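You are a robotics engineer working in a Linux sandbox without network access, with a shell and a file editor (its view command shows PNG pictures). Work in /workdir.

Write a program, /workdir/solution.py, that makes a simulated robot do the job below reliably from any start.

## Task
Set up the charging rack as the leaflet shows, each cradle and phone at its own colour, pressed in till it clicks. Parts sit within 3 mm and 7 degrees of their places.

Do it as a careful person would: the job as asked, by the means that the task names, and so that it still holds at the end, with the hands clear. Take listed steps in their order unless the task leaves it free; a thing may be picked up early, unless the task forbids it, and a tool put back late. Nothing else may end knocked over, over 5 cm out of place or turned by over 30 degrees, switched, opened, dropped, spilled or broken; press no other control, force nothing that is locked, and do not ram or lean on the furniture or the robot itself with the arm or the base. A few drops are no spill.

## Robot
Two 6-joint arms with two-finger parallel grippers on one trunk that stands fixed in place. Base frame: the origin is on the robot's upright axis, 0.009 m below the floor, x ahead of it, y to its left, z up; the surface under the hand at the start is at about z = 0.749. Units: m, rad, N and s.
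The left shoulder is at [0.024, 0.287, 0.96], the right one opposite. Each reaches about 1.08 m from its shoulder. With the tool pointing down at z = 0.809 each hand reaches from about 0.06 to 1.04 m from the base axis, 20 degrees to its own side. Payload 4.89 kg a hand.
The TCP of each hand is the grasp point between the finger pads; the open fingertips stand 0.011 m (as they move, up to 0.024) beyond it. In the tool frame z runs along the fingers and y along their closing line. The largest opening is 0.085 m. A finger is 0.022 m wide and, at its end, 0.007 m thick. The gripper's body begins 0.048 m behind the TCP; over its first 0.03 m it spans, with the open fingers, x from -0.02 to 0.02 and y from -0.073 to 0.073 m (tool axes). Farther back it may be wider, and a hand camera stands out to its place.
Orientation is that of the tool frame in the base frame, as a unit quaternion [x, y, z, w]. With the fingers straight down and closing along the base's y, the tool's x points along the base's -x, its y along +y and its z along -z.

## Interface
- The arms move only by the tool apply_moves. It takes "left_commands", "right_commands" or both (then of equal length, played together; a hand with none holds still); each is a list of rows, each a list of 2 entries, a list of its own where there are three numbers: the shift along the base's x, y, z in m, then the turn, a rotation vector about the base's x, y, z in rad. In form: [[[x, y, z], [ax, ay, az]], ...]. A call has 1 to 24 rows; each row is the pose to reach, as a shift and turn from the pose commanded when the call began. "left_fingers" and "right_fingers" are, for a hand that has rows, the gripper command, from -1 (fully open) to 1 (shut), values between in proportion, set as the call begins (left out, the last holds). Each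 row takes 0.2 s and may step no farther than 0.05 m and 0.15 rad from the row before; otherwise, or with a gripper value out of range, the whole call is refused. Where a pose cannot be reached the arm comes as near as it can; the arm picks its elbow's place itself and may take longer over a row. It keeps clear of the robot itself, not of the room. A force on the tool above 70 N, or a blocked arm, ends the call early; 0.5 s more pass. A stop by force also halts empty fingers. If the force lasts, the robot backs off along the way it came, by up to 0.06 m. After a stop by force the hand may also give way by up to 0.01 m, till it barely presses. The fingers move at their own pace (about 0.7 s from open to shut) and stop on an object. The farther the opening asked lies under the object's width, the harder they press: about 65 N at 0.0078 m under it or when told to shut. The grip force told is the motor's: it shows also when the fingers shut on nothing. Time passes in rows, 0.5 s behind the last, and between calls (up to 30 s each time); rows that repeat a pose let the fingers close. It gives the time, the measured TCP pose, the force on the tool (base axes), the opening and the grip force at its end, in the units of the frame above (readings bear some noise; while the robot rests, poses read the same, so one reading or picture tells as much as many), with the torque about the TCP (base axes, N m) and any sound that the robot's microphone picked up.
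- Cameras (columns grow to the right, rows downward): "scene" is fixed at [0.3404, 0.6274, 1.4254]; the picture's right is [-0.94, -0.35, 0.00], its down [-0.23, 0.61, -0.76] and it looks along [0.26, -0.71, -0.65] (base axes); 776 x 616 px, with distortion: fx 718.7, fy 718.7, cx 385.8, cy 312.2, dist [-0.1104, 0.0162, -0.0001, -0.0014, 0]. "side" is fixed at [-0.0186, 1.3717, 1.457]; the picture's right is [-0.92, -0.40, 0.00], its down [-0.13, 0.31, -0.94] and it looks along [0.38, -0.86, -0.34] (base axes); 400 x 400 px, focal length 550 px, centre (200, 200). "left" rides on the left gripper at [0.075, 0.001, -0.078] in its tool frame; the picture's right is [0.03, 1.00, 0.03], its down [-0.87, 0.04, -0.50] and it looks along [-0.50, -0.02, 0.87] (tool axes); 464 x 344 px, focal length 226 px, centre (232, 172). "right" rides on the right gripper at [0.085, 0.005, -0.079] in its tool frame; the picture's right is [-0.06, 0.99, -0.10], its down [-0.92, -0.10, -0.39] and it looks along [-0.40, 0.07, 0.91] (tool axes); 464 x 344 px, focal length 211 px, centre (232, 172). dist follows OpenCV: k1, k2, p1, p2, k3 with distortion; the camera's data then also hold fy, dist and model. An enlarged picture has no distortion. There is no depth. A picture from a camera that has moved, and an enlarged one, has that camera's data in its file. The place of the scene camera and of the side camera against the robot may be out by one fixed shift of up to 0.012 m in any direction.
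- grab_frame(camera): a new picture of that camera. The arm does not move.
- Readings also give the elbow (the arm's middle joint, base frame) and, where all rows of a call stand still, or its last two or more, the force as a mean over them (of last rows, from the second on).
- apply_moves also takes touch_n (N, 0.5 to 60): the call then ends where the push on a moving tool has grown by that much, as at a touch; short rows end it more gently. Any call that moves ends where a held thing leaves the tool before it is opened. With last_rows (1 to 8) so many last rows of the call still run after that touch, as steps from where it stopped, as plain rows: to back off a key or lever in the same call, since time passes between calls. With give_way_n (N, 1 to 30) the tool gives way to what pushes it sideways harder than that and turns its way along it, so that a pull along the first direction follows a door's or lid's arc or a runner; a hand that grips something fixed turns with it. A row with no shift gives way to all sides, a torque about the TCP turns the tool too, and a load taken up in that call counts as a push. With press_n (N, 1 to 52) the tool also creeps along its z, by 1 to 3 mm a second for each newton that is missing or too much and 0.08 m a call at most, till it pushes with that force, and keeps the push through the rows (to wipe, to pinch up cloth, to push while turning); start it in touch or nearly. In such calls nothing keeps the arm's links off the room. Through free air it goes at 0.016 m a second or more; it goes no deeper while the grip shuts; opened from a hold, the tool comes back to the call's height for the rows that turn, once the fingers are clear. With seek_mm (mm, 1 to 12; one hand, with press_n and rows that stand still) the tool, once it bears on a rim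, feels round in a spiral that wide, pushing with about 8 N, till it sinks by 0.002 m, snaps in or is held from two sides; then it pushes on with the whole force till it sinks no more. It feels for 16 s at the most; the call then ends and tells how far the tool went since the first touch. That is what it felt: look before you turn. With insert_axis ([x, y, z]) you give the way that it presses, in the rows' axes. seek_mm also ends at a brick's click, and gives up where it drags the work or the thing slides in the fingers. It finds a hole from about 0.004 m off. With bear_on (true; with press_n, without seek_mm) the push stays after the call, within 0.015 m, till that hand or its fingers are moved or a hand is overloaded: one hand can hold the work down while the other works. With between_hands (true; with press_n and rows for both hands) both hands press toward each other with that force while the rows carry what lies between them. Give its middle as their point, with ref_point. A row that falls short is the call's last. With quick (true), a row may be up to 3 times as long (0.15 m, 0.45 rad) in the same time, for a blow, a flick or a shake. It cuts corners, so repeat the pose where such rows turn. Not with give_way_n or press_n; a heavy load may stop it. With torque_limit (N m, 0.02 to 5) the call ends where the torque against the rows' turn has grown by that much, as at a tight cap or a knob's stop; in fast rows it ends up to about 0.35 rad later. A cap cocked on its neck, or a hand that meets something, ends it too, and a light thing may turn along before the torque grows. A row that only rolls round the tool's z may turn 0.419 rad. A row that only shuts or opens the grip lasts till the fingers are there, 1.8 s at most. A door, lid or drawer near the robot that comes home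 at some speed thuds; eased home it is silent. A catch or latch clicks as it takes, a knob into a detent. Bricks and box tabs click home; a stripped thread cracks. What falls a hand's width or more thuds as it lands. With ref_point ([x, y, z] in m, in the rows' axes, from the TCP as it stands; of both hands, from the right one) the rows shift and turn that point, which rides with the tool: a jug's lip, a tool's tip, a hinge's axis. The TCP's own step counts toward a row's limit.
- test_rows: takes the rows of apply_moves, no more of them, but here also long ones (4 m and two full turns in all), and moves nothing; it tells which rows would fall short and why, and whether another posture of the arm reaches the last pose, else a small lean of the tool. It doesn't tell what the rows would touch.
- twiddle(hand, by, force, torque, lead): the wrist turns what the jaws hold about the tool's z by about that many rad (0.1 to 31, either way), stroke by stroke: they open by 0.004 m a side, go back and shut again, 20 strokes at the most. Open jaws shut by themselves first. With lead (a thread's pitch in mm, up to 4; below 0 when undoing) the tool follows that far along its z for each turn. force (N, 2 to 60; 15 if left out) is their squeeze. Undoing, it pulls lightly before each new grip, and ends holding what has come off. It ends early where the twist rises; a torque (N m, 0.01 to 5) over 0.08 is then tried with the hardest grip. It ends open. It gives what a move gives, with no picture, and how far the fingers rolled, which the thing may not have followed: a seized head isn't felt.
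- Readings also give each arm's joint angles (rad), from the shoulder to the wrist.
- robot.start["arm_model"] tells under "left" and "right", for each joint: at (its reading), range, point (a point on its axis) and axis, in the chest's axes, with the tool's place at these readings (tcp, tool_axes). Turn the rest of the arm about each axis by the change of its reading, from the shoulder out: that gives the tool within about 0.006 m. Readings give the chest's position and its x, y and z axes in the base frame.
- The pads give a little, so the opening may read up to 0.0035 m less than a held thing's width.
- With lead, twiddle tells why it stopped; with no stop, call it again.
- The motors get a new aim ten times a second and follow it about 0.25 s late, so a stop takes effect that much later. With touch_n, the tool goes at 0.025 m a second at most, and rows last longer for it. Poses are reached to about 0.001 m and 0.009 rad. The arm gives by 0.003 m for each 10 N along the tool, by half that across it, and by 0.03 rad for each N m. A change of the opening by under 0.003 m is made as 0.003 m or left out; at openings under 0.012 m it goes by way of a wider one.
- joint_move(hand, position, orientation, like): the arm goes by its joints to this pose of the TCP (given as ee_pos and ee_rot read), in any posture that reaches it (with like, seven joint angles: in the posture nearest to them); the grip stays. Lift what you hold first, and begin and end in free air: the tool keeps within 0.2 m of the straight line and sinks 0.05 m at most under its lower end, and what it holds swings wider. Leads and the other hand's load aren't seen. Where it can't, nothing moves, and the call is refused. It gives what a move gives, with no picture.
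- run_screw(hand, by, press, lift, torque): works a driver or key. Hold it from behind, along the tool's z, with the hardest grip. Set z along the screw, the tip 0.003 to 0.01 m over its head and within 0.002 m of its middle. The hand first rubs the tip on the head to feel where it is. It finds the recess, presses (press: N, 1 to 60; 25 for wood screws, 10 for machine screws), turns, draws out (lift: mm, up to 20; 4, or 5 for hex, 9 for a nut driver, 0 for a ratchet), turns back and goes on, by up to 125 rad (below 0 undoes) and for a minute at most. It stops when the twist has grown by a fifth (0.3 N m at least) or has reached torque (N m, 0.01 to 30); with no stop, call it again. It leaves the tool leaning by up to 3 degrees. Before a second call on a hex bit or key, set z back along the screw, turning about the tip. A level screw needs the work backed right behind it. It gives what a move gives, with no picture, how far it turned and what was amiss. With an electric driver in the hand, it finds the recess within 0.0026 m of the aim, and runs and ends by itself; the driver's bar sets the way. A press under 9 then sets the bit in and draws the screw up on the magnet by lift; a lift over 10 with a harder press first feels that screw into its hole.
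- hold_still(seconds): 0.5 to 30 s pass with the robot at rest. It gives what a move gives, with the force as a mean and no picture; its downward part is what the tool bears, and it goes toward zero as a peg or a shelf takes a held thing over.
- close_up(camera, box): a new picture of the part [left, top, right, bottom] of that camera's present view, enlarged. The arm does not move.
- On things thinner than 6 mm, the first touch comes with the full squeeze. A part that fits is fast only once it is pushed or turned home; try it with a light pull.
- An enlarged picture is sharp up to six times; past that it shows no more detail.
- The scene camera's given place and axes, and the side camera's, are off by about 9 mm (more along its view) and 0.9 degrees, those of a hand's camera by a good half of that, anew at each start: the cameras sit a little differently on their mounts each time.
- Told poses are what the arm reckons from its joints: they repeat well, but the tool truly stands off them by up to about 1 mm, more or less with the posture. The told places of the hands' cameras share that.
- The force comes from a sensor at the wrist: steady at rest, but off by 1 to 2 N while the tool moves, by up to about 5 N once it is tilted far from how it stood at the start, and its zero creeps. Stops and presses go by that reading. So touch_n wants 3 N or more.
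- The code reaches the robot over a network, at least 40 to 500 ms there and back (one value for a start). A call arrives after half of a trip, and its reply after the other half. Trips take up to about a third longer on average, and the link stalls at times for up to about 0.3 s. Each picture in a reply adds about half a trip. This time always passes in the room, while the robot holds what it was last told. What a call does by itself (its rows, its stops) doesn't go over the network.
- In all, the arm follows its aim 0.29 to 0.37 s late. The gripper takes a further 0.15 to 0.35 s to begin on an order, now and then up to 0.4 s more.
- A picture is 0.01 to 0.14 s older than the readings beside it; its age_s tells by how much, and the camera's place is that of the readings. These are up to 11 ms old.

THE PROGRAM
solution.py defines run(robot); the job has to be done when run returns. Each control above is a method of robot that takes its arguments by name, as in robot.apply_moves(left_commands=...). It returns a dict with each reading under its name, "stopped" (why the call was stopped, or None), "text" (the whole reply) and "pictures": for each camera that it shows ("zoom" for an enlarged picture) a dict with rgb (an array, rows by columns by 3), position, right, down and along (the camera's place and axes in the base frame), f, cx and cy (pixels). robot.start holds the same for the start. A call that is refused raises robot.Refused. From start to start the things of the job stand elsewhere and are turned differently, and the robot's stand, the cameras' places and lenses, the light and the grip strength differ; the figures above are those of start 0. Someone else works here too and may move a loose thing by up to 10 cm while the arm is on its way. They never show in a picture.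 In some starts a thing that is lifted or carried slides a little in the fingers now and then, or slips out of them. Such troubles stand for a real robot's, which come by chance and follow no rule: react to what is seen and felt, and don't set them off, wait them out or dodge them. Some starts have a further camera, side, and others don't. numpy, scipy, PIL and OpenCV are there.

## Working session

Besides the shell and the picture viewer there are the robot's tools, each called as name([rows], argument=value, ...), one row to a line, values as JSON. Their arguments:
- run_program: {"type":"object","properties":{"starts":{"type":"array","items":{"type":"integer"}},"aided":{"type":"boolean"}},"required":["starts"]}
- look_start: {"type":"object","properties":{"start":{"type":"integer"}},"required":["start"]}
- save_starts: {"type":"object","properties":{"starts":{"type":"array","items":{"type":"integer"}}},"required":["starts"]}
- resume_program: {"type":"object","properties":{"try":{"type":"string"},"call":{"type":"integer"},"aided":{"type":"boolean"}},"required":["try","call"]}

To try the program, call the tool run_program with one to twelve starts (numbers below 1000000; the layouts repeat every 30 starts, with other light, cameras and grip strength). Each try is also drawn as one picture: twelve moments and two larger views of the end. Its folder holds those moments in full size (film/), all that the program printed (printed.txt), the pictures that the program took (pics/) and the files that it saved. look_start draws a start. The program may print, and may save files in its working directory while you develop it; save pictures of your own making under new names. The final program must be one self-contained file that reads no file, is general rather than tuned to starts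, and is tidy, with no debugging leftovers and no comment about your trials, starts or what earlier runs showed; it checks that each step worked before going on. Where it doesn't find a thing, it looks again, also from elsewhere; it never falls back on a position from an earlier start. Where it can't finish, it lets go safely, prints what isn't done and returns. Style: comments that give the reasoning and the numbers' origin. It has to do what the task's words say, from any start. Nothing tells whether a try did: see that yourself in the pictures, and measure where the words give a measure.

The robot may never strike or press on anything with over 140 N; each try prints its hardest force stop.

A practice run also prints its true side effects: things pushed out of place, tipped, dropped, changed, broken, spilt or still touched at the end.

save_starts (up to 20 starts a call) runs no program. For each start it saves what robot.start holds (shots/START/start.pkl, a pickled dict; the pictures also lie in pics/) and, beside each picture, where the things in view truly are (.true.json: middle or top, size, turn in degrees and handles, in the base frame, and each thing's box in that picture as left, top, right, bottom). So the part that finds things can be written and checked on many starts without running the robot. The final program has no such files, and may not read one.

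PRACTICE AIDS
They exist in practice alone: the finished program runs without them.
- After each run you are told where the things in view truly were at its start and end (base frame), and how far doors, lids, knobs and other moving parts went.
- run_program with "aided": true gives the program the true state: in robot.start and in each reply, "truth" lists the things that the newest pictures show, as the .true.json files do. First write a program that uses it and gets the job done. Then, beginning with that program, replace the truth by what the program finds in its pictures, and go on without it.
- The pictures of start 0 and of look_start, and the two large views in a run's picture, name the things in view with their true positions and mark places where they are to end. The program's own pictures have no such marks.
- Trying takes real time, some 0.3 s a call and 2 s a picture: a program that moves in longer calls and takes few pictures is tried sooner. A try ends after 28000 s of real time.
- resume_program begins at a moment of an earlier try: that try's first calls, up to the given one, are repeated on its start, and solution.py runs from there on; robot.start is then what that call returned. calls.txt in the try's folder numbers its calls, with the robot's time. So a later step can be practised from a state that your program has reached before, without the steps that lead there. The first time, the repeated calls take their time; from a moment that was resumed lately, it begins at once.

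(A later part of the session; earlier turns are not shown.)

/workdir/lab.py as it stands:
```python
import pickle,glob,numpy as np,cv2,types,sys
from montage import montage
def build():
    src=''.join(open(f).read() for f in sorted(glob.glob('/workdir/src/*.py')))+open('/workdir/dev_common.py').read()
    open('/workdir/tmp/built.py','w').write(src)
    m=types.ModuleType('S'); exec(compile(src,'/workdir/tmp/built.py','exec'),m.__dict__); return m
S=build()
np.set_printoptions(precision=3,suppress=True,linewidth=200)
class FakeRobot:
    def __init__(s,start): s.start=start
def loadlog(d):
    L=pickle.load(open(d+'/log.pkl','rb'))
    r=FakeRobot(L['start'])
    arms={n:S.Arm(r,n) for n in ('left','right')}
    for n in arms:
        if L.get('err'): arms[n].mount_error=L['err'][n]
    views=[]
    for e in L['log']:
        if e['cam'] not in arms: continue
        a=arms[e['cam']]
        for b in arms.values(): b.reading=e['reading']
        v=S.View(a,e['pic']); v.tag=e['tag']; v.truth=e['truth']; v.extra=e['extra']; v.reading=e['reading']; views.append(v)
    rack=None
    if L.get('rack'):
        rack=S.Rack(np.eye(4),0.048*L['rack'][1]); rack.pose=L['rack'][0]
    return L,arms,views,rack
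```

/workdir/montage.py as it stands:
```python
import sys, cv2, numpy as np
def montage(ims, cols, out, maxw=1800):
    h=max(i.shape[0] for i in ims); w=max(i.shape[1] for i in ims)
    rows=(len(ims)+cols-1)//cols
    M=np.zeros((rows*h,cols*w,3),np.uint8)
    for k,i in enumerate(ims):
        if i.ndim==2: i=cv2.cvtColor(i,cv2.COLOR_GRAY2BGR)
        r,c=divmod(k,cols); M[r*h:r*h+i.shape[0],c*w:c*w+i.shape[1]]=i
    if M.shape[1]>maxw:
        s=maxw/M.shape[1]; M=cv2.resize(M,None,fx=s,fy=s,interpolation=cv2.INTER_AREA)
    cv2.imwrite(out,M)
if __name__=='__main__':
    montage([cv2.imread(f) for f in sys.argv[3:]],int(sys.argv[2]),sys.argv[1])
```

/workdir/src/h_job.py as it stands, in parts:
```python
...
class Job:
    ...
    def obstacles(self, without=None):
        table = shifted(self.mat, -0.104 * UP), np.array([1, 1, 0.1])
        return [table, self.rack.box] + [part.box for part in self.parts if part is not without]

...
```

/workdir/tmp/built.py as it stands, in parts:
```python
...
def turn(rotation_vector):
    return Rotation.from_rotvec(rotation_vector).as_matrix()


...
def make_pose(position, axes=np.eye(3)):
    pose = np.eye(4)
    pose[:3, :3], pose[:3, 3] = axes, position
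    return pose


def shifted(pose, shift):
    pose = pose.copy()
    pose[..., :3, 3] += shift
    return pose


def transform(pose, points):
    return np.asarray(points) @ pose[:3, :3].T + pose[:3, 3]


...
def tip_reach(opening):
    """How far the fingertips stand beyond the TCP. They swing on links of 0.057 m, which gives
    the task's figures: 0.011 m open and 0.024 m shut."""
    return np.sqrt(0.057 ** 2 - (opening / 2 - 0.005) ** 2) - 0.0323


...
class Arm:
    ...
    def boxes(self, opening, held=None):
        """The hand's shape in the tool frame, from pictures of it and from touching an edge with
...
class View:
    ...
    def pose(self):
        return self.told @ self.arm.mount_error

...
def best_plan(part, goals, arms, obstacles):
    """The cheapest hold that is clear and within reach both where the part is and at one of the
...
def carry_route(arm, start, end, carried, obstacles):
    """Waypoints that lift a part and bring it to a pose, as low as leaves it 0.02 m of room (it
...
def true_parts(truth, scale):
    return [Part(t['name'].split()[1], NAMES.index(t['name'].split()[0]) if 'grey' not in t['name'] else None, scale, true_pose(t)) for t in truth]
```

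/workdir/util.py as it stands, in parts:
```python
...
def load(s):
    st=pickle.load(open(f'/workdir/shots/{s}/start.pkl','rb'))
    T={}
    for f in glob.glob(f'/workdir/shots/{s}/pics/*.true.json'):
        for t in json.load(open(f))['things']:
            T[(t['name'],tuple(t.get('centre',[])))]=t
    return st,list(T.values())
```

run_program(starts=[0,1,2,4,5,6,7,8,12,14,15,17], aided=true)

```text
start 0: the program ran to its end; ended at 173 s after 88 calls; force stops 0; side effects: none; picture: runs/010_start0/film.png
truly, at the start (base frame, m): grey divider middle [0.509, 0.177, 0.783], turned -174.0 degrees; grey divider middle [0.539, 0.186, 0.783], turned 168.0 degrees; grey divider middle [0.57, 0.191, 0.783], turned 163.0 degrees; grey divider middle [0.625, 0.181, 0.783], turned 127.0 degrees; grey divider middle [0.667, 0.159, 0.783], turned 168.0 degrees; grey divider middle [0.72, 0.144, 0.783], turned 169.0 degrees; red cradle middle [0.476, -0.017, 0.766], turned 79.0 degrees; red phone middle [0.516, -0.262, 0.817], turned 57.0 degrees; orange cradle middle [0.472, -0.093, 0.766], turned -117.0 degrees; orange phone middle [0.564, -0.267, 0.817], turned 168.0 degrees; yellow cradle middle [0.455, -0.142, 0.766], turned -125.0 degrees; yellow phone middle [0.461, -0.245, 0.817], turned -12.0 degrees; green cradle middle [0.501, 0.103, 0.766], turned -98.0 degrees; green phone middle [0.41, -0.234, 0.817], turned -58.0 degrees; pink cradle middle [0.499, 0.034, 0.766], turned 75.0 degrees; pink phone middle [0.626, -0.276, 0.817], turned -96.0 degrees
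truly, at the end (base frame, m): grey divider middle [0.509, 0.177, 0.783], turned -174.0 degrees; grey divider middle [0.539, 0.186, 0.783], turned 168.0 degrees; grey divider middle [0.57, 0.191, 0.783], turned 163.0 degrees; grey divider middle [0.625, 0.181, 0.783], turned 127.0 degrees; grey divider middle [0.667, 0.159, 0.783], turned 168.0 degrees; grey divider middle [0.72, 0.144, 0.783], turned 169.0 degrees; red cradle middle [0.476, -0.017, 0.766], turned 79.0 degrees; red phone middle [0.516, -0.262, 0.817], turned 57.0 degrees; orange cradle middle [0.472, -0.093, 0.766], turned -117.0 degrees; orange phone middle [0.564, -0.267, 0.817], turned 168.0 degrees; yellow cradle middle [0.455, -0.142, 0.766], turned -125.0 degrees; yellow phone middle [0.461, -0.245, 0.817], turned -12.0 degrees; green cradle middle [0.501, 0.103, 0.766], turned -98.0 degrees; green phone middle [0.41, -0.234, 0.817], turned -58.0 degrees; pink cradle middle [0.499, 0.034, 0.766], turned 75.0 degrees; pink phone middle [0.626, -0.276, 0.817], turned -96.0 degrees
[626.5 -56.2 754.2] 0.9495981825588643 [6.4 5.1 5.3] [  5.    3.4 -15. ]
real 132.202561378479

start 1: the program ran to its end; ended at 136 s after 88 calls; force stops 0; side effects: none; picture: runs/010_start1/film.png
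truly, at the start (base frame, m): grey divider middle [0.536, 0.172, 0.767], turned 136.0 degrees; grey divider middle [0.594, 0.176, 0.767], turned 166.0 degrees; grey divider middle [0.637, 0.165, 0.767], turned 166.0 degrees; grey divider middle [0.692, 0.169, 0.767], turned 139.0 degrees; grey divider middle [0.722, 0.143, 0.767], turned 166.0 degrees; grey divider middle [0.738, 0.131, 0.767], turned 167.0 degrees; red cradle middle [0.48, -0.16, 0.75], turned -112.0 degrees; red phone middle [0.549, -0.269, 0.802], turned -58.0 degrees; orange cradle middle [0.49, -0.093, 0.75], turned 84.0 degrees; orange phone middle [0.651, -0.295, 0.802], turned -71.0 degrees; yellow cradle middle [0.532, 0.077, 0.75], turned -128.0 degrees; yellow phone middle [0.6, -0.282, 0.802], turned 166.0 degrees; green cradle middle [0.552, 0.015, 0.75], turned -109.0 degrees; green phone middle [0.504, -0.254, 0.802], turned 101.0 degrees; pink cradle middle [0.53, -0.028, 0.75], turned 80.0 degrees; pink phone middle [0.446, -0.243, 0.802], turned 166.0 degrees
truly, at the end (base frame, m): grey divider middle [0.536, 0.172, 0.767], turned 136.0 degrees; grey divider middle [0.594, 0.176, 0.767], turned 166.0 degrees; grey divider middle [0.637, 0.165, 0.767], turned 166.0 degrees; grey divider middle [0.692, 0.169, 0.767], turned 139.0 degrees; grey divider middle [0.722, 0.143, 0.767], turned 166.0 degrees; grey divider middle [0.738, 0.131, 0.767], turned 167.0 degrees; red cradle middle [0.48, -0.16, 0.75], turned -112.0 degrees; red phone middle [0.549, -0.269, 0.802], turned -58.0 degrees; orange cradle middle [0.49, -0.093, 0.75], turned 84.0 degrees; orange phone middle [0.651, -0.295, 0.802], turned -71.0 degrees; yellow cradle middle [0.532, 0.077, 0.75], turned -128.0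 degrees; yellow phone middle [0.6, -0.282, 0.802], turned 166.0 degrees; green cradle middle [0.552, 0.015, 0.75], turned -109.0 degrees; green phone middle [0.504, -0.254, 0.802], turned 101.0 degrees; pink cradle middle [0.53, -0.028, 0.75], turned 80.0 degrees; pink phone middle [0.446, -0.243, 0.802], turned 166.0 degrees
[672.3 -71.4 738.3] 0.9618313715112459 [ 2.   3.8 -1.3] [ 0.8  2.3 -3.2]
real 108.79294967651367

start 2: the program ran to its end; ended at 147 s after 87 calls; force stops 0; side effects: none; picture: runs/010_start2/film.png
truly, at the start (base frame, m): grey divider middle [0.48, 0.212, 0.777], turned 145.0 degrees; grey divider middle [0.527, 0.199, 0.777], turned -178.0 degrees; grey divider middle [0.573, 0.227, 0.777], turned -142.0 degrees; grey divider middle [0.634, 0.213, 0.777], turned -173.0 degrees; grey divider middle [0.682, 0.231, 0.777], turned -179.0 degrees; grey divider middle [0.703, 0.255, 0.777], turned -168.0 degrees; red cradle middle [0.525, 0.129, 0.76], turned 103.0 degrees; red phone middle [0.634, -0.217, 0.812], turned -50.0 degrees; orange cradle middle [0.558, -0.056, 0.76], turned 100.0 degrees; orange phone middle [0.678, -0.224, 0.812], turned 3.0 degrees; yellow cradle middle [0.534, 0.05, 0.76], turned -85.0 degrees; yellow phone middle [0.8, -0.168, 0.812], turned 95.0 degrees; green cradle middle [0.566, -0.132, 0.76], turned 58.0 degrees; green phone middle [0.742, -0.189, 0.812], turned -125.0 degrees; pink cradle middle [0.572, -0.001, 0.76], turned 81.0 degrees; pink phone middle [0.568, -0.224, 0.812], turned -158.0 degrees
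truly, at the end (base frame, m): grey divider middle [0.48, 0.212, 0.777], turned 145.0 degrees; grey divider middle [0.527, 0.199, 0.777], turned -178.0 degrees; grey divider middle [0.573, 0.227, 0.777], turned -142.0 degrees; grey divider middle [0.634, 0.213, 0.777], turned -173.0 degrees; grey divider middle [0.682, 0.231, 0.777], turned -179.0 degrees; grey divider middle [0.703, 0.255, 0.777], turned -168.0 degrees; red cradle middle [0.525, 0.129, 0.76], turned 103.0 degrees; red phone middle [0.634, -0.217, 0.812], turned -50.0 degrees; orange cradle middle [0.558, -0.056, 0.76], turned 100.0 degrees; orange phone middle [0.678, -0.224, 0.812], turned 3.0 degrees; yellow cradle middle [0.534, 0.05, 0.76], turned -85.0 degrees; yellow phone middle [0.8, -0.168, 0.812], turned 95.0 degrees; green cradle middle [0.566, -0.132, 0.76], turned 58.0 degrees; green phone middle [0.742, -0.189, 0.812], turned -125.0 degrees; pink cradle middle [0.572, -0.001, 0.76], turned 81.0 degrees; pink phone middle [0.568, -0.224, 0.812], turned -158.0 degrees
[712.5  31.3 748.3] 0.9607956770361182 [ 4.3 -0.1 -6.7] [ 0.6  2.5 -0.5]
real 112.9799370765686

start 4: the program ran to its end; ended at 143 s after 87 calls; force stops 0; side effects: none; picture: runs/010_start4/film.png
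truly, at the start (base frame, m): grey divider middle [0.424, 0.219, 0.784], turned 141.0 degrees; grey divider middle [0.473, 0.233, 0.784], turned 141.0 degrees; grey divider middle [0.51, 0.211, 0.784], turned -178.0 degrees; grey divider middle [0.538, 0.224, 0.784], turned 177.0 degrees; grey divider middle [0.603, 0.232, 0.784], turned -44.0 degrees; grey divider middle [0.654, 0.215, 0.784], turned 177.0 degrees; red cradle middle [0.44, 0.001, 0.767], turned -91.0 degrees; red phone middle [0.441, -0.231, 0.818], turned 2.0 degrees; orange cradle middle [0.43, 0.05, 0.767], turned 80.0 degrees; orange phone middle [0.661, -0.22, 0.818], turned -47.0 degrees; yellow cradle middle [0.445, 0.117, 0.767], turned 85.0 degrees; yellow phone middle [0.599, -0.226, 0.818], turned 132.0 degrees; green cradle middle [0.44, -0.135, 0.767], turned -15.0 degrees; green phone middle [0.541, -0.223, 0.818], turned 111.0 degrees; pink cradle middle [0.469, -0.042, 0.767], turned 100.0 degrees; pink phone middle [0.494, -0.229, 0.818], turned -178.0 degrees
truly, at the end (base frame, m): grey divider middle [0.424, 0.219, 0.784], turned 141.0 degrees; grey divider middle [0.473, 0.233, 0.784], turned 141.0 degrees; grey divider middle [0.51, 0.211, 0.784], turned -178.0 degrees; grey divider middle [0.538, 0.224, 0.784], turned 177.0 degrees; grey divider middle [0.603, 0.232, 0.784], turned -44.0 degrees; grey divider middle [0.654, 0.215, 0.784], turned 177.0 degrees; red cradle middle [0.44, 0.001, 0.767], turned -91.0 degrees; red phone middle [0.441, -0.231, 0.818], turned 2.0 degrees; orange cradle middle [0.43, 0.05, 0.767], turned 80.0 degrees; orange phone middle [0.661, -0.22, 0.818], turned -47.0 degrees; yellow cradle middle [0.445, 0.117, 0.767], turned 85.0 degrees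; yellow phone middle [0.599, -0.226, 0.818], turned 132.0 degrees; green cradle middle [0.44, -0.135, 0.767], turned -15.0 degrees; green phone middle [0.541, -0.223, 0.818], turned 111.0 degrees; pink cradle middle [0.469, -0.042, 0.767], turned 100.0 degrees; pink phone middle [0.494, -0.229, 0.818], turned -178.0 degrees
[610.4  -5.7 755.2] 0.9554028166786375 [ 4.6  2.4 -6.7] [ 0.6  3.  -1.9]
real 114.68990159034729

start 5: the program ran to its end; ended at 146 s after 88 calls; force stops 0; side effects: none; picture: runs/010_start5/film.png
truly, at the start (base frame, m): grey divider middle [0.675, 0.285, 0.774], turned -36.0 degrees; grey divider middle [0.717, 0.288, 0.774], turned -176.0 degrees; grey divider middle [0.76, 0.291, 0.774], turned -134.0 degrees; grey divider middle [0.803, 0.295, 0.774], turned 41.0 degrees; grey divider middle [0.846, 0.298, 0.774], turned -176.0 degrees; grey divider middle [0.889, 0.301, 0.774], turned -37.0 degrees; red cradle middle [0.713, -0.059, 0.758], turned -83.0 degrees; red phone middle [0.698, -0.155, 0.808], turned -173.0 degrees; orange cradle middle [0.694, 0.186, 0.758], turned 75.0 degrees; orange phone middle [0.866, -0.131, 0.808], turned -126.0 degrees; yellow cradle middle [0.72, 0.139, 0.758], turned 90.0 degrees; yellow phone middle [0.823, -0.136, 0.808], turned 58.0 degrees; green cradle middle [0.734, 0.068, 0.758], turned 77.0 degrees; green phone middle [0.917, -0.127, 0.808], turned -176.0 degrees; pink cradle middle [0.716, 0.007, 0.758], turned -84.0 degrees; pink phone middle [0.763, -0.145, 0.808], turned 74.0 degrees
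truly, at the end (base frame, m): grey divider middle [0.675, 0.285, 0.774], turned -36.0 degrees; grey divider middle [0.717, 0.288, 0.774], turned -176.0 degrees; grey divider middle [0.76, 0.291, 0.774], turned -134.0 degrees; grey divider middle [0.803, 0.295, 0.774], turned 41.0 degrees; grey divider middle [0.846, 0.298, 0.774], turned -176.0 degrees; grey divider middle [0.889, 0.301, 0.774], turned -37.0 degrees; red cradle middle [0.713, -0.059, 0.758], turned -83.0 degrees; red phone middle [0.698, -0.155, 0.808], turned -173.0 degrees; orange cradle middle [0.694, 0.186, 0.758], turned 75.0 degrees; orange phone middle [0.866, -0.131, 0.808], turned -126.0 degrees; yellow cradle middle [0.72, 0.139, 0.758], turned 90.0 degrees; yellow phone middle [0.823, -0.136, 0.808], turned 58.0 degrees; green cradle middle [0.734, 0.068, 0.758], turned 77.0 degrees; green phone middle [0.917, -0.127, 0.808], turned -176.0 degrees; pink cradle middle [0.716, 0.007, 0.758], turned -84.0 degrees; pink phone middle [0.763, -0.145, 0.808], turned 74.0 degrees
[867.8  83.8 746.1] 0.9322385747242085 [-5.5  7.3 -4.6] [-0.2  2.3 -4.3]
real 121.20419335365295

start 6: the program ran to its end; ended at 135 s after 87 calls; force stops 0; side effects: none; picture: runs/010_start6/film.png
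truly, at the start (base frame, m): grey divider middle [0.444, 0.212, 0.778], turned -120.0 degrees; grey divider middle [0.492, 0.208, 0.778], turned -171.0 degrees; grey divider middle [0.536, 0.215, 0.778], turned 148.0 degrees; grey divider middle [0.579, 0.221, 0.778], turned -171.0 degrees; grey divider middle [0.601, 0.245, 0.778], turned -157.0 degrees; grey divider middle [0.67, 0.246, 0.778], turned -115.0 degrees; red cradle middle [0.547, -0.013, 0.761], turned 116.0 degrees; red phone middle [0.625, -0.216, 0.812], turned 145.0 degrees; orange cradle middle [0.532, -0.142, 0.761], turned 96.0 degrees; orange phone middle [0.736, -0.202, 0.812], turned -79.0 degrees; yellow cradle middle [0.509, -0.062, 0.761], turned 83.0 degrees; yellow phone middle [0.574, -0.224, 0.812], turned -171.0 degrees; green cradle middle [0.501, 0.11, 0.761], turned 99.0 degrees; green phone middle [0.507, -0.226, 0.812], turned -71.0 degrees; pink cradle middle [0.517, 0.044, 0.761], turned 77.0 degrees; pink phone middle [0.677, -0.207, 0.812], turned 9.0 degrees
truly, at the end (base frame, m): grey divider middle [0.444, 0.212, 0.778], turned -120.0 degrees; grey divider middle [0.492, 0.208, 0.778], turned -171.0 degrees; grey divider middle [0.536, 0.215, 0.778], turned 148.0 degrees; grey divider middle [0.579, 0.221, 0.778], turned -171.0 degrees; grey divider middle [0.601, 0.245, 0.778], turned -157.0 degrees; grey divider middle [0.67, 0.246, 0.778], turned -115.0 degrees; red cradle middle [0.547, -0.013, 0.761], turned 116.0 degrees; red phone middle [0.625, -0.216, 0.812], turned 145.0 degrees; orange cradle middle [0.532, -0.142, 0.761], turned 96.0 degrees; orange phone middle [0.736, -0.202, 0.812], turned -79.0 degrees; yellow cradle middle [0.509, -0.062, 0.761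], turned 83.0 degrees; yellow phone middle [0.574, -0.224, 0.812], turned -171.0 degrees; green cradle middle [0.501, 0.11, 0.761], turned 99.0 degrees; green phone middle [0.507, -0.226, 0.812], turned -71.0 degrees; pink cradle middle [0.517, 0.044, 0.761], turned 77.0 degrees; pink phone middle [0.677, -0.207, 0.812], turned 9.0 degrees
[661.9  11.8 749.5] 0.9541658426109065 [-5.2  1.1 -1.1] [ 1.7  4.7 10.6]
real 110.13776540756226

start 7: the program ran to its end; ended at 141 s after 87 calls; force stops 0; side effects: none; picture: runs/010_start7/film.png
truly, at the start (base frame, m): grey divider middle [0.358, 0.182, 0.773], turned -155.0 degrees; grey divider middle [0.394, 0.203, 0.773], turned 52.0 degrees; grey divider middle [0.437, 0.209, 0.773], turned -173.0 degrees; grey divider middle [0.485, 0.221, 0.773], turned 162.0 degrees; grey divider middle [0.515, 0.204, 0.773], turned -169.0 degrees; grey divider middle [0.549, 0.229, 0.773], turned -159.0 degrees; red cradle middle [0.401, -0.052, 0.756], turned -111.0 degrees; red phone middle [0.405, -0.228, 0.807], turned 110.0 degrees; orange cradle middle [0.4, 0.005, 0.756], turned 82.0 degrees; orange phone middle [0.569, -0.207, 0.807], turned 128.0 degrees; yellow cradle middle [0.396, -0.126, 0.756], turned -110.0 degrees; yellow phone middle [0.511, -0.223, 0.807], turned -173.0 degrees; green cradle middle [0.364, 0.095, 0.756], turned -94.0 degrees; green phone middle [0.615, -0.211, 0.807], turned -34.0 degrees; pink cradle middle [0.397, 0.052, 0.756], turned -81.0 degrees; pink phone middle [0.459, -0.23, 0.807], turned -173.0 degrees
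truly, at the end (base frame, m): grey divider middle [0.358, 0.182, 0.773], turned -155.0 degrees; grey divider middle [0.394, 0.203, 0.773], turned 52.0 degrees; grey divider middle [0.437, 0.209, 0.773], turned -173.0 degrees; grey divider middle [0.485, 0.221, 0.773], turned 162.0 degrees; grey divider middle [0.515, 0.204, 0.773], turned -169.0 degrees; grey divider middle [0.549, 0.229, 0.773], turned -159.0 degrees; red cradle middle [0.401, -0.052, 0.756], turned -111.0 degrees; red phone middle [0.405, -0.228, 0.807], turned 110.0 degrees; orange cradle middle [0.4, 0.005, 0.756], turned 82.0 degrees; orange phone middle [0.569, -0.207, 0.807], turned 128.0 degrees; yellow cradle middle [0.396, -0.126, 0.756], turned -110.0 degrees; yellow phone middle [0.511, -0.223, 0.807], turned -173.0 degrees; green cradle middle [0.364, 0.095, 0.756], turned -94.0 degrees; green phone middle [0.615, -0.211, 0.807], turned -34.0 degrees; pink cradle middle [0.397, 0.052, 0.756], turned -81.0 degrees; pink phone middle [0.459, -0.23, 0.807], turned -173.0 degrees
[556.4   1.8 744.2] 0.9514253033774903 [-0.5  0.9 -1.9] [3.1 3.7 8.4]
real 119.34870219230652

start 8: the program ran to its end; ended at 160 s after 87 calls; force stops 0; side effects: none; picture: runs/010_start8/film.png
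truly, at the start (base frame, m): grey divider middle [0.595, 0.218, 0.77], turned -133.0 degrees; grey divider middle [0.638, 0.224, 0.77], turned -172.0 degrees; grey divider middle [0.68, 0.23, 0.77], turned -172.0 degrees; grey divider middle [0.721, 0.245, 0.77], turned -132.0 degrees; grey divider middle [0.765, 0.241, 0.77], turned -129.0 degrees; grey divider middle [0.808, 0.247, 0.77], turned -116.0 degrees; red cradle middle [0.647, 0.018, 0.754], turned -97.0 degrees; red phone middle [0.809, -0.186, 0.804], turned 144.0 degrees; orange cradle middle [0.674, -0.115, 0.754], turned -68.0 degrees; orange phone middle [0.642, -0.213, 0.804], turned 140.0 degrees; yellow cradle middle [0.658, -0.044, 0.754], turned -82.0 degrees; yellow phone middle [0.758, -0.193, 0.804], turned 109.0 degrees; green cradle middle [0.628, 0.067, 0.754], turned 105.0 degrees; green phone middle [0.707, -0.199, 0.804], turned 144.0 degrees; pink cradle middle [0.631, 0.145, 0.754], turned -66.0 degrees; pink phone middle [0.86, -0.179, 0.804], turned 8.0 degrees
truly, at the end (base frame, m): grey divider middle [0.595, 0.218, 0.77], turned -133.0 degrees; grey divider middle [0.638, 0.224, 0.77], turned -172.0 degrees; grey divider middle [0.68, 0.23, 0.77], turned -172.0 degrees; grey divider middle [0.721, 0.245, 0.77], turned -132.0 degrees; grey divider middle [0.765, 0.241, 0.77], turned -129.0 degrees; grey divider middle [0.808, 0.247, 0.77], turned -116.0 degrees; red cradle middle [0.647, 0.018, 0.754], turned -97.0 degrees; red phone middle [0.809, -0.186, 0.804], turned 144.0 degrees; orange cradle middle [0.674, -0.115, 0.754], turned -68.0 degrees; orange phone middle [0.642, -0.213, 0.804], turned 140.0 degrees; yellow cradle middle [0.658, -0.044, 0.754], turned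 -82.0 degrees; yellow phone middle [0.758, -0.193, 0.804], turned 109.0 degrees; green cradle middle [0.628, 0.067, 0.754], turned 105.0 degrees; green phone middle [0.707, -0.199, 0.804], turned 144.0 degrees; pink cradle middle [0.631, 0.145, 0.754], turned -66.0 degrees; pink phone middle [0.86, -0.179, 0.804], turned 8.0 degrees
[799.4  28.4 742.7] 0.9322334126527799 [ 0.2 -3.7  5.8] [ 2.3 -1.2  1.6]
real 120.87741732597351

start 12: the program ran to its end; ended at 161 s after 88 calls; force stops 0; side effects: none; picture: runs/010_start12/film.png
truly, at the start (base frame, m): grey divider middle [0.728, 0.267, 0.781], turned 29.0 degrees; grey divider middle [0.786, 0.239, 0.781], turned 179.0 degrees; grey divider middle [0.814, 0.251, 0.781], turned 16.0 degrees; grey divider middle [0.85, 0.271, 0.781], turned 33.0 degrees; grey divider middle [0.899, 0.248, 0.781], turned 178.0 degrees; grey divider middle [0.951, 0.221, 0.781], turned -175.0 degrees; red cradle middle [0.76, 0.03, 0.764], turned 102.0 degrees; red phone middle [0.698, -0.168, 0.815], turned 62.0 degrees; orange cradle middle [0.718, -0.082, 0.764], turned -73.0 degrees; orange phone middle [0.912, -0.19, 0.815], turned 131.0 degrees; yellow cradle middle [0.751, -0.03, 0.764], turned 82.0 degrees; yellow phone middle [0.746, -0.163, 0.815], turned 172.0 degrees; green cradle middle [0.728, 0.136, 0.764], turned 81.0 degrees; green phone middle [0.869, -0.18, 0.815], turned 178.0 degrees; pink cradle middle [0.748, 0.069, 0.764], turned 96.0 degrees; pink phone middle [0.818, -0.178, 0.815], turned 125.0 degrees
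truly, at the end (base frame, m): grey divider middle [0.728, 0.267, 0.781], turned 29.0 degrees; grey divider middle [0.786, 0.239, 0.781], turned 179.0 degrees; grey divider middle [0.814, 0.251, 0.781], turned 16.0 degrees; grey divider middle [0.85, 0.271, 0.781], turned 33.0 degrees; grey divider middle [0.899, 0.248, 0.781], turned 178.0 degrees; grey divider middle [0.951, 0.221, 0.781], turned -175.0 degrees; red cradle middle [0.76, 0.03, 0.764], turned 102.0 degrees; red phone middle [0.698, -0.168, 0.815], turned 62.0 degrees; orange cradle middle [0.718, -0.082, 0.764], turned -73.0 degrees; orange phone middle [0.912, -0.19, 0.815], turned 131.0 degrees; yellow cradle middle [0.751, -0.03, 0.764], turned 82.0 degrees; yellow phone middle [0.746, -0.163, 0.815], turned 172.0 degrees; green cradle middle [0.728, 0.136, 0.764], turned 81.0 degrees; green phone middle [0.869, -0.18, 0.815], turned 178.0 degrees; pink cradle middle [0.748, 0.069, 0.764], turned 96.0 degrees; pink phone middle [0.818, -0.178, 0.815], turned 125.0 degrees
[896.7  33.5 753.2] 0.9304286181695315 [-5.2 -0.  -8.7] [-0.1 -4.7 -2.5]
real 123.71939468383789

start 14: the program ran to its end; ended at 187 s after 88 calls; force stops 0; side effects: none; picture: runs/010_start14/film.png
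truly, at the start (base frame, m): grey divider middle [0.739, 0.301, 0.775], turned -17.0 degrees; grey divider middle [0.76, 0.28, 0.775], turned 177.0 degrees; grey divider middle [0.822, 0.296, 0.775], turned -43.0 degrees; grey divider middle [0.869, 0.288, 0.775], turned -179.0 degrees; grey divider middle [0.91, 0.262, 0.775], turned -172.0 degrees; grey divider middle [0.94, 0.296, 0.775], turned 26.0 degrees; red cradle middle [0.73, -0.056, 0.758], turned -105.0 degrees; red phone middle [0.819, -0.145, 0.809], turned -58.0 degrees; orange cradle middle [0.732, 0.02, 0.758], turned 99.0 degrees; orange phone middle [0.922, -0.149, 0.809], turned -142.0 degrees; yellow cradle middle [0.736, 0.13, 0.758], turned -71.0 degrees; yellow phone middle [0.768, -0.143, 0.809], turned 178.0 degrees; green cradle middle [0.731, 0.191, 0.758], turned -96.0 degrees; green phone middle [0.706, -0.149, 0.809], turned 117.0 degrees; pink cradle middle [0.748, 0.085, 0.758], turned 110.0 degrees; pink phone middle [0.871, -0.147, 0.809], turned -2.0 degrees
truly, at the end (base frame, m): grey divider middle [0.739, 0.301, 0.775], turned -17.0 degrees; grey divider middle [0.76, 0.28, 0.775], turned 177.0 degrees; grey divider middle [0.822, 0.296, 0.775], turned -43.0 degrees; grey divider middle [0.869, 0.288, 0.775], turned -179.0 degrees; grey divider middle [0.91, 0.262, 0.775], turned -172.0 degrees; grey divider middle [0.94, 0.296, 0.775], turned 26.0 degrees; red cradle middle [0.73, -0.056, 0.758], turned -105.0 degrees; red phone middle [0.819, -0.145, 0.809], turned -58.0 degrees; orange cradle middle [0.732, 0.02, 0.758], turned 99.0 degrees; orange phone middle [0.922, -0.149, 0.809], turned -142.0 degrees; yellow cradle middle [0.736, 0.13, 0.758], turned -71.0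 degrees; yellow phone middle [0.768, -0.143, 0.809], turned 178.0 degrees; green cradle middle [0.731, 0.191, 0.758], turned -96.0 degrees; green phone middle [0.706, -0.149, 0.809], turned 117.0 degrees; pink cradle middle [0.748, 0.085, 0.758], turned 110.0 degrees; pink phone middle [0.871, -0.147, 0.809], turned -2.0 degrees
[898.3  67.6 747. ] 0.9381472596100211 [ 2.4 -1.1  8.2] [-1.2 -0.4  0.1]
real 134.0676031112671

start 15: the program ran to its end; ended at 159 s after 87 calls; force stops 0; side effects: none; picture: runs/010_start15/film.png
truly, at the start (base frame, m): grey divider middle [0.653, 0.325, 0.774], turned -176.0 degrees; grey divider middle [0.698, 0.32, 0.774], turned -148.0 degrees; grey divider middle [0.75, 0.315, 0.774], turned -177.0 degrees; grey divider middle [0.788, 0.299, 0.774], turned -16.0 degrees; grey divider middle [0.819, 0.321, 0.774], turned 172.0 degrees; grey divider middle [0.879, 0.321, 0.774], turned -177.0 degrees; red cradle middle [0.691, 0.224, 0.757], turned -86.0 degrees; red phone middle [0.793, -0.116, 0.808], turned -69.0 degrees; orange cradle middle [0.699, 0.104, 0.757], turned -87.0 degrees; orange phone middle [0.684, -0.115, 0.808], turned -89.0 degrees; yellow cradle middle [0.719, -0.011, 0.757], turned 99.0 degrees; yellow phone middle [0.845, -0.113, 0.808], turned -177.0 degrees; green cradle middle [0.707, 0.025, 0.757], turned -83.0 degrees; green phone middle [0.742, -0.119, 0.808], turned 3.0 degrees; pink cradle middle [0.69, 0.14, 0.757], turned 95.0 degrees; pink phone middle [0.897, -0.111, 0.808], turned -177.0 degrees
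truly, at the end (base frame, m): grey divider middle [0.653, 0.325, 0.774], turned -176.0 degrees; grey divider middle [0.698, 0.32, 0.774], turned -148.0 degrees; grey divider middle [0.75, 0.315, 0.774], turned -177.0 degrees; grey divider middle [0.788, 0.299, 0.774], turned -16.0 degrees; grey divider middle [0.819, 0.321, 0.774], turned 172.0 degrees; grey divider middle [0.879, 0.321, 0.774], turned -177.0 degrees; red cradle middle [0.691, 0.224, 0.757], turned -86.0 degrees; red phone middle [0.793, -0.116, 0.808], turned -69.0 degrees; orange cradle middle [0.699, 0.104, 0.757], turned -87.0 degrees; orange phone middle [0.684, -0.115, 0.808], turned -89.0 degrees; yellow cradle middle [0.719, -0.011, 0.757], turned 99.0 degrees; yellow phone middle [0.845, -0.113, 0.808], turned -177.0 degrees; green cradle middle [0.707, 0.025, 0.757], turned -83.0 degrees; green phone middle [0.742, -0.119, 0.808], turned 3.0 degrees; pink cradle middle [0.69, 0.14, 0.757], turned 95.0 degrees; pink phone middle [0.897, -0.111, 0.808], turned -177.0 degrees
[852.1 103.7 747.2] 0.9380039082561359 [-5.3 -0.7  1.2] [ 1.1 -1.1 -8.8]
real 125.37126302719116

start 17: the program ran to its end; ended at 151 s after 88 calls; force stops 0; side effects: none; picture: runs/010_start17/film.png
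truly, at the start (base frame, m): grey divider middle [0.555, 0.236, 0.782], turned -172.0 degrees; grey divider middle [0.613, 0.222, 0.782], turned 140.0 degrees; grey divider middle [0.649, 0.211, 0.782], turned 172.0 degrees; grey divider middle [0.693, 0.206, 0.782], turned -148.0 degrees; grey divider middle [0.749, 0.201, 0.782], turned 168.0 degrees; grey divider middle [0.793, 0.167, 0.782], turned 159.0 degrees; red cradle middle [0.579, 0.043, 0.765], turned -109.0 degrees; red phone middle [0.666, -0.236, 0.817], turned -66.0 degrees; orange cradle middle [0.561, 0.0, 0.765], turned -98.0 degrees; orange phone middle [0.718, -0.243, 0.817], turned -51.0 degrees; yellow cradle middle [0.533, -0.093, 0.765], turned -66.0 degrees; yellow phone middle [0.614, -0.23, 0.817], turned -8.0 degrees; green cradle middle [0.557, 0.106, 0.765], turned 98.0 degrees; green phone middle [0.561, -0.223, 0.817], turned 107.0 degrees; pink cradle middle [0.548, -0.036, 0.765], turned 88.0 degrees; pink phone middle [0.509, -0.216, 0.817], turned -8.0 degrees
truly, at the end (base frame, m): grey divider middle [0.555, 0.236, 0.782], turned -172.0 degrees; grey divider middle [0.613, 0.222, 0.782], turned 140.0 degrees; grey divider middle [0.649, 0.211, 0.782], turned 172.0 degrees; grey divider middle [0.693, 0.206, 0.782], turned -148.0 degrees; grey divider middle [0.749, 0.201, 0.782], turned 168.0 degrees; grey divider middle [0.793, 0.167, 0.782], turned 159.0 degrees; red cradle middle [0.579, 0.043, 0.765], turned -109.0 degrees; red phone middle [0.666, -0.236, 0.817], turned -66.0 degrees; orange cradle middle [0.561, 0.0, 0.765], turned -98.0 degrees; orange phone middle [0.718, -0.243, 0.817], turned -51.0 degrees; yellow cradle middle [0.533, -0.093, 0.765],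 turned -66.0 degrees; yellow phone middle [0.614, -0.23, 0.817], turned -8.0 degrees; green cradle middle [0.557, 0.106, 0.765], turned 98.0 degrees; green phone middle [0.561, -0.223, 0.817], turned 107.0 degrees; pink cradle middle [0.548, -0.036, 0.765], turned 88.0 degrees; pink phone middle [0.509, -0.216, 0.817], turned -8.0 degrees
[713.  -19.1 753.8] 0.9612629656619045 [ 1.1 -1.6 13.6] [ 4.4  5.9 -3.2]
real 121.08081579208374
```

```bash
cd /workdir && cat >> lab.py <<'EOF'
def layout(d):
    from util import load
    s=int(d.split('start')[1])
    L,arms,views,rack=loadlog(d)
    st,T=load(s)
    return L,arms,views,rack,S.true_parts(T,rack.scale)
DIRS=sorted(glob.glob('runs/010_start*'),key=lambda d:int(d.split('start')[1]))+['runs/009_start3']
EOF
cat > t_plan.py <<'EOF'
from lab import *
import time
for d in DIRS:
    L,arms,views,rack,parts=layout(d)
    job=S.Job(FakeRobot(L['start'])); job.rack=rack; job.mat=rack.pose.copy(); job.parts=parts
    out=[]; t0=time.time()
    for kind,n in (('cradle',5),('divider',6),('phone',5)):
        for i in range(n):
            seat=rack.seat(kind,i)
            goals=[seat] if kind=='phone' else [seat,seat@S.make_pose([0,0,0],S.turn(np.pi*S.UP))]
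            c=[p for p in parts if p.kind==kind and p.place is None and p.colour in (None,i)]
            aa=(job.left,job.right) if kind=='divider' else (job.right,job.left)
            pl=[(S.best_plan(p,goals,aa,job.obstacles(p)),p) for p in c]
            pl=[x for x in pl if x[0]]
            if not pl:
                out.append('%s%d:NONE'%(kind[0],i)); p=c[0]
            else:
                plan,p=min(pl,key=lambda x:x[0].cost)
                h=plan.hold
                tips=S.transform(h,(0,0,S.tip_reach(plan.width)))
                depth = p.scale * (S.POCKET_DEPTH if kind == 'phone' else S.BAY_DEPTH)
                try:
                    r=S.carry_route(plan.arm,p.pose@h,S.shifted(plan.goal@h,(depth+0.022)*S.UP),plan.arm.boxes(plan.width)+[(np.linalg.inv(h),p.half)],job.obstacles(p)); r=len(r)
                except S.Trouble: r='NOROUTE'
                out.append('%s%d:%s c%.1f'%(kind[0],i,plan.arm.name[0],plan.cost)+(' [w%d t%d o%d d%d r%s]'%(plan.width*1000,round(np.degrees(np.arccos(-h[2,2]))),tips[1]*1000,(p.half[2]-tips[2])*1000,r) if (h[2,2]>-0.999 or abs(tips[1])>0.001 or plan.width>0.03 or r not in (2,3)) else ''))
            p.pose=seat; p.place=i
    print(d[5:],round(time.time()-t0,1),' '.join(out))
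EOF
python3 t_plan.py
```

```text
010_start0 5.7 c0:r c-0.4 c1:r c0.9 [w22 t15 o-13 d9 r3] c2:r c-0.0 [w22 t15 o1 d9 r3] c3:r c-0.3 c4:r c-0.3 d0:l c-0.4 d1:l c-0.3 d2:l c-0.3 d3:l c-0.2 d4:l c-0.3 d5:l c-0.4 p0:r c-0.4 p1:r c-0.4 p2:r c0.5 p3:r c0.3 [w8 t0 o-6 d30 r3] p4:r c-0.2
010_start1 5.6 c0:r c0.2 [w23 t0 o7 d11 r3] c1:r c0.6 [w23 t0 o15 d11 r3] c2:r c-0.3 c3:r c-0.4 c4:r c1.3 [w23 t30 o-5 d6 r3] d0:l c-0.3 d1:l c-0.3 d2:l c-0.3 d3:l c-0.3 d4:l c1.6 [w76 t0 o0 d26 r3] d5:l c-0.3 p0:r c-0.1 p1:l c0.8 p2:r c0.0 p3:r c-0.4 p4:r c-0.4
010_start2 5.6 c0:r c-0.4 c1:r c-0.1 [w23 t15 o-1 d9 r3] c2:r c-0.4 c3:r c-0.4 c4:r c0.4 [w23 t15 o6 d9 r3] d0:l c-0.3 d1:l c-0.3 d2:l c-0.3 d3:l c-0.3 d4:l c1.3 [w3 t0 o23 d26 r3] d5:l c-0.3 p0:r c-0.3 p1:r c-0.4 p2:r c0.8 p3:r c-0.3 p4:r c-0.4
010_start4 5.7 c0:r c1.8 [w76 t0 o0 d12 r3] c1:r c-0.2 c2:r c-0.4 c3:r c-0.3 c4:r c-0.4 d0:l c-0.3 d1:l c-0.3 d2:l c-0.3 d3:l c-0.3 d4:l c0.3 d5:l c-0.3 p0:r c1.2 [w8 t0 o-18 d30 r3] p1:r c-0.2 p2:r c-0.2 p3:r c-0.4 p4:r c-0.3
010_start5 5.1 c0:r c-0.1 [w22 t15 o1 d9 r2] c1:r c-0.1 [w22 t15 o-1 d9 r3] c2:l c2.7 [w74 t0 o0 d12 r3] c3:l c0.5 c4:l c1.1 [w22 t15 o-1 d9 r3] d0:l c-0.1 [w3 t15 o3 d23 r3] d1:l c-0.1 [w3 t15 o-3 d23 r3] d2:l c-0.1 [w3 t15 o3 d23 r3] d3:l c-0.4 d4:l c-0.3 d5:l c-0.3 p0:r c0.1 [w8 t15 o3 d27 r3] p1:r c3.4 [w59 t30 o0 d24 rNOROUTE] p2:r c3.5 [w8 t15 o3 d27 r4] p3:r c1.7 [w8 t30 o4 d15 r3] p4:l c0.6
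010_start6 5.8 c0:r c-0.4 c1:r c-0.1 [w22 t15 o-1 d9 r3] c2:r c0.6 [w22 t0 o15 d12 r3] c3:r c1.2 [w22 t30 o5 d6 r3] c4:r c-0.5 d0:l c-0.4 d1:l c-0.4 d2:l c-0.3 d3:l c-0.3 d4:l c-0.0 d5:l c-0.3 p0:r c0.2 p1:r c-0.5 p2:r c-0.3 p3:r c-0.5 p4:r c-0.2
010_start7 5.5 c0:r c1.7 [w76 t0 o0 d12 r3] c1:r c0.4 [w22 t15 o-6 d9 r3] c2:r c-0.4 c3:r c-0.4 c4:r c-0.4 d0:l c-0.4 d1:l c-0.3 d2:l c-0.3 d3:l c-0.3 d4:l c-0.3 d5:l c-0.3 p0:r c0.2 [w8 t0 o6 d30 r3] p1:r c0.6 [w8 t0 o-12 d30 r3] p2:r c-0.3 p3:r c-0.2 p4:r c0.1 [w8 t15 o-3 d27 r3]
010_start8 5.0 c0:r c0.3 [w22 t15 o-6 d9 r3] c1:r c0.1 [w22 t0 o-7 d12 r3] c2:r c-0.4 c3:r c0.0 [w22 t0 o-7 d12 r3] c4:r c-0.1 [w22 t15 o1 d9 r3] d0:l c-0.1 [w3 t15 o3 d23 r3] d1:l c-0.3 d2:l c-0.3 d3:l c-0.3 d4:l c0.6 [w3 t0 o14 d26 r3] d5:l c-0.4 p0:r c-0.3 p1:r c0.3 [w8 t0 o5 d30 r3] p2:r c0.0 [w8 t0 o0 d30 r4] p3:r c0.1 [w8 t15 o3 d27 r3] p4:r c0.1 [w8 t15 o3 d27 r3]
010_start12 6.9 c0:r c2.2 [w74 t15 o0 d9 r3] c1:r c-0.1 [w22 t15 o-1 d9 r3] c2:r c1.4 [w22 t15 o21 d9 r3] c3:l c3.2 [w74 t15 o0 d9 r3] c4:l c0.9 [w22 t15 o-1 d9 r3] d0:l c0.8 [w3 t30 o-5 d20 r3] d1:l c0.5 [w3 t15 o-3 d23 r3] d2:l c-0.0 [w3 t15 o3 d23 r3] d3:l c0.2 [w3 t15 o-3 d23 r3] d4:l c-0.1 [w3 t15 o-3 d23 r3] d5:l c0.6 [w3 t15 o3 d23 r3] p0:r c0.3 [w8 t15 o3 d27 r3] p1:r c0.5 [w8 t15 o3 d27 r5] p2:l c1.4 [w8 t15 o-2 d27 r4] p3:r c5.0 [w59 t45 o0 d22 rNOROUTE] p4:r c2.9 [w8 t30 o-4 d24 r3]
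010_start14 4.4 c0:r c0.5 [w22 t15 o-1 d9 r3] c1:r c0.2 [w22 t15 o1 d9 r3] c2:r c0.7 [w22 t30 o1 d6 r3] c3:l c0.9 [w22 t15 o-1 d9 r3] c4:l c0.8 [w22 t15 o1 d9 r3] d0:l c0.6 [w3 t15 o3 d23 r3] d1:l c-0.1 [w3 t15 o-3 d23 r3] d2:l c-0.0 [w3 t15 o3 d23 r3] d3:l c-0.0 [w3 t15 o3 d23 r3] d4:l c0.8 [w3 t0 o15 d26 r3] d5:l c-0.3 p0:r c0.5 [w8 t15 o-2 d27 r3] p1:r c1.1 [w8 t15 o3 d27 r4] p2:l c1.4 [w8 t15 o-2 d27 r4] p3:r c2.6 [w8 t30 o-4 d24 r4] p4:r c3.8 [w8 t45 o0 d22 r3]
010_start15 5.4 c0:r c2.1 [w75 t15 o0 d9 r3] c1:r c2.7 [w75 t15 o0 d9 r3] c2:r c0.3 [w22 t15 o-1 d9 r3] c3:l c0.6 c4:l c0.5 d0:l c-0.1 [w3 t15 o3 d23 r3] d1:l c-0.0 d2:l c-0.3 d3:l c-0.3 d4:l c0.5 d5:l c-0.3 p0:r c2.6 [w60 t15 o0 d27 r3] p1:r c2.5 [w8 t15 o15 d27 r4] p2:r c3.6 [w60 t30 o0 d24 rNOROUTE] p3:l c0.6 p4:l c1.1 [w8 t15 o3 d27 r5]
010_start17 5.3 c0:r c1.7 [w76 t0 o0 d12 r3] c1:r c-0.4 c2:r c-0.4 c3:r c0.6 [w23 t0 o-15 d11 r3] c4:r c-0.3 d0:l c-0.4 d1:l c-0.4 d2:l c-0.3 d3:l c-0.3 d4:l c-0.3 d5:l c-0.3 p0:r c0.2 [w8 t0 o6 d30 r3] p1:r c0.1 [w8 t15 o-3 d27 r3] p2:r c0.2 [w8 t0 o6 d30 r3] p3:r c0.1 [w8 t0 o6 d30 r3] p4:r c-0.4
009_start3 4.6 c0:r c-0.4 c1:r c-0.5 c2:r c-0.5 c3:r c-0.4 c4:r c-0.4 d0:r c0.5 d1:r c0.6 d2:r c0.6 d3:r c0.6 d4:l c0.2 [w3 t15 o-3 d23 r3] d5:l c0.9 [w3 t15 o3 d23 r3] p0:r c-0.3 p1:r c1.2 [w8 t0 o18 d30 r3] p2:r c-0.2 p3:r c1.2 [w8 t0 o18 d30 r3] p4:r c0.8
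```

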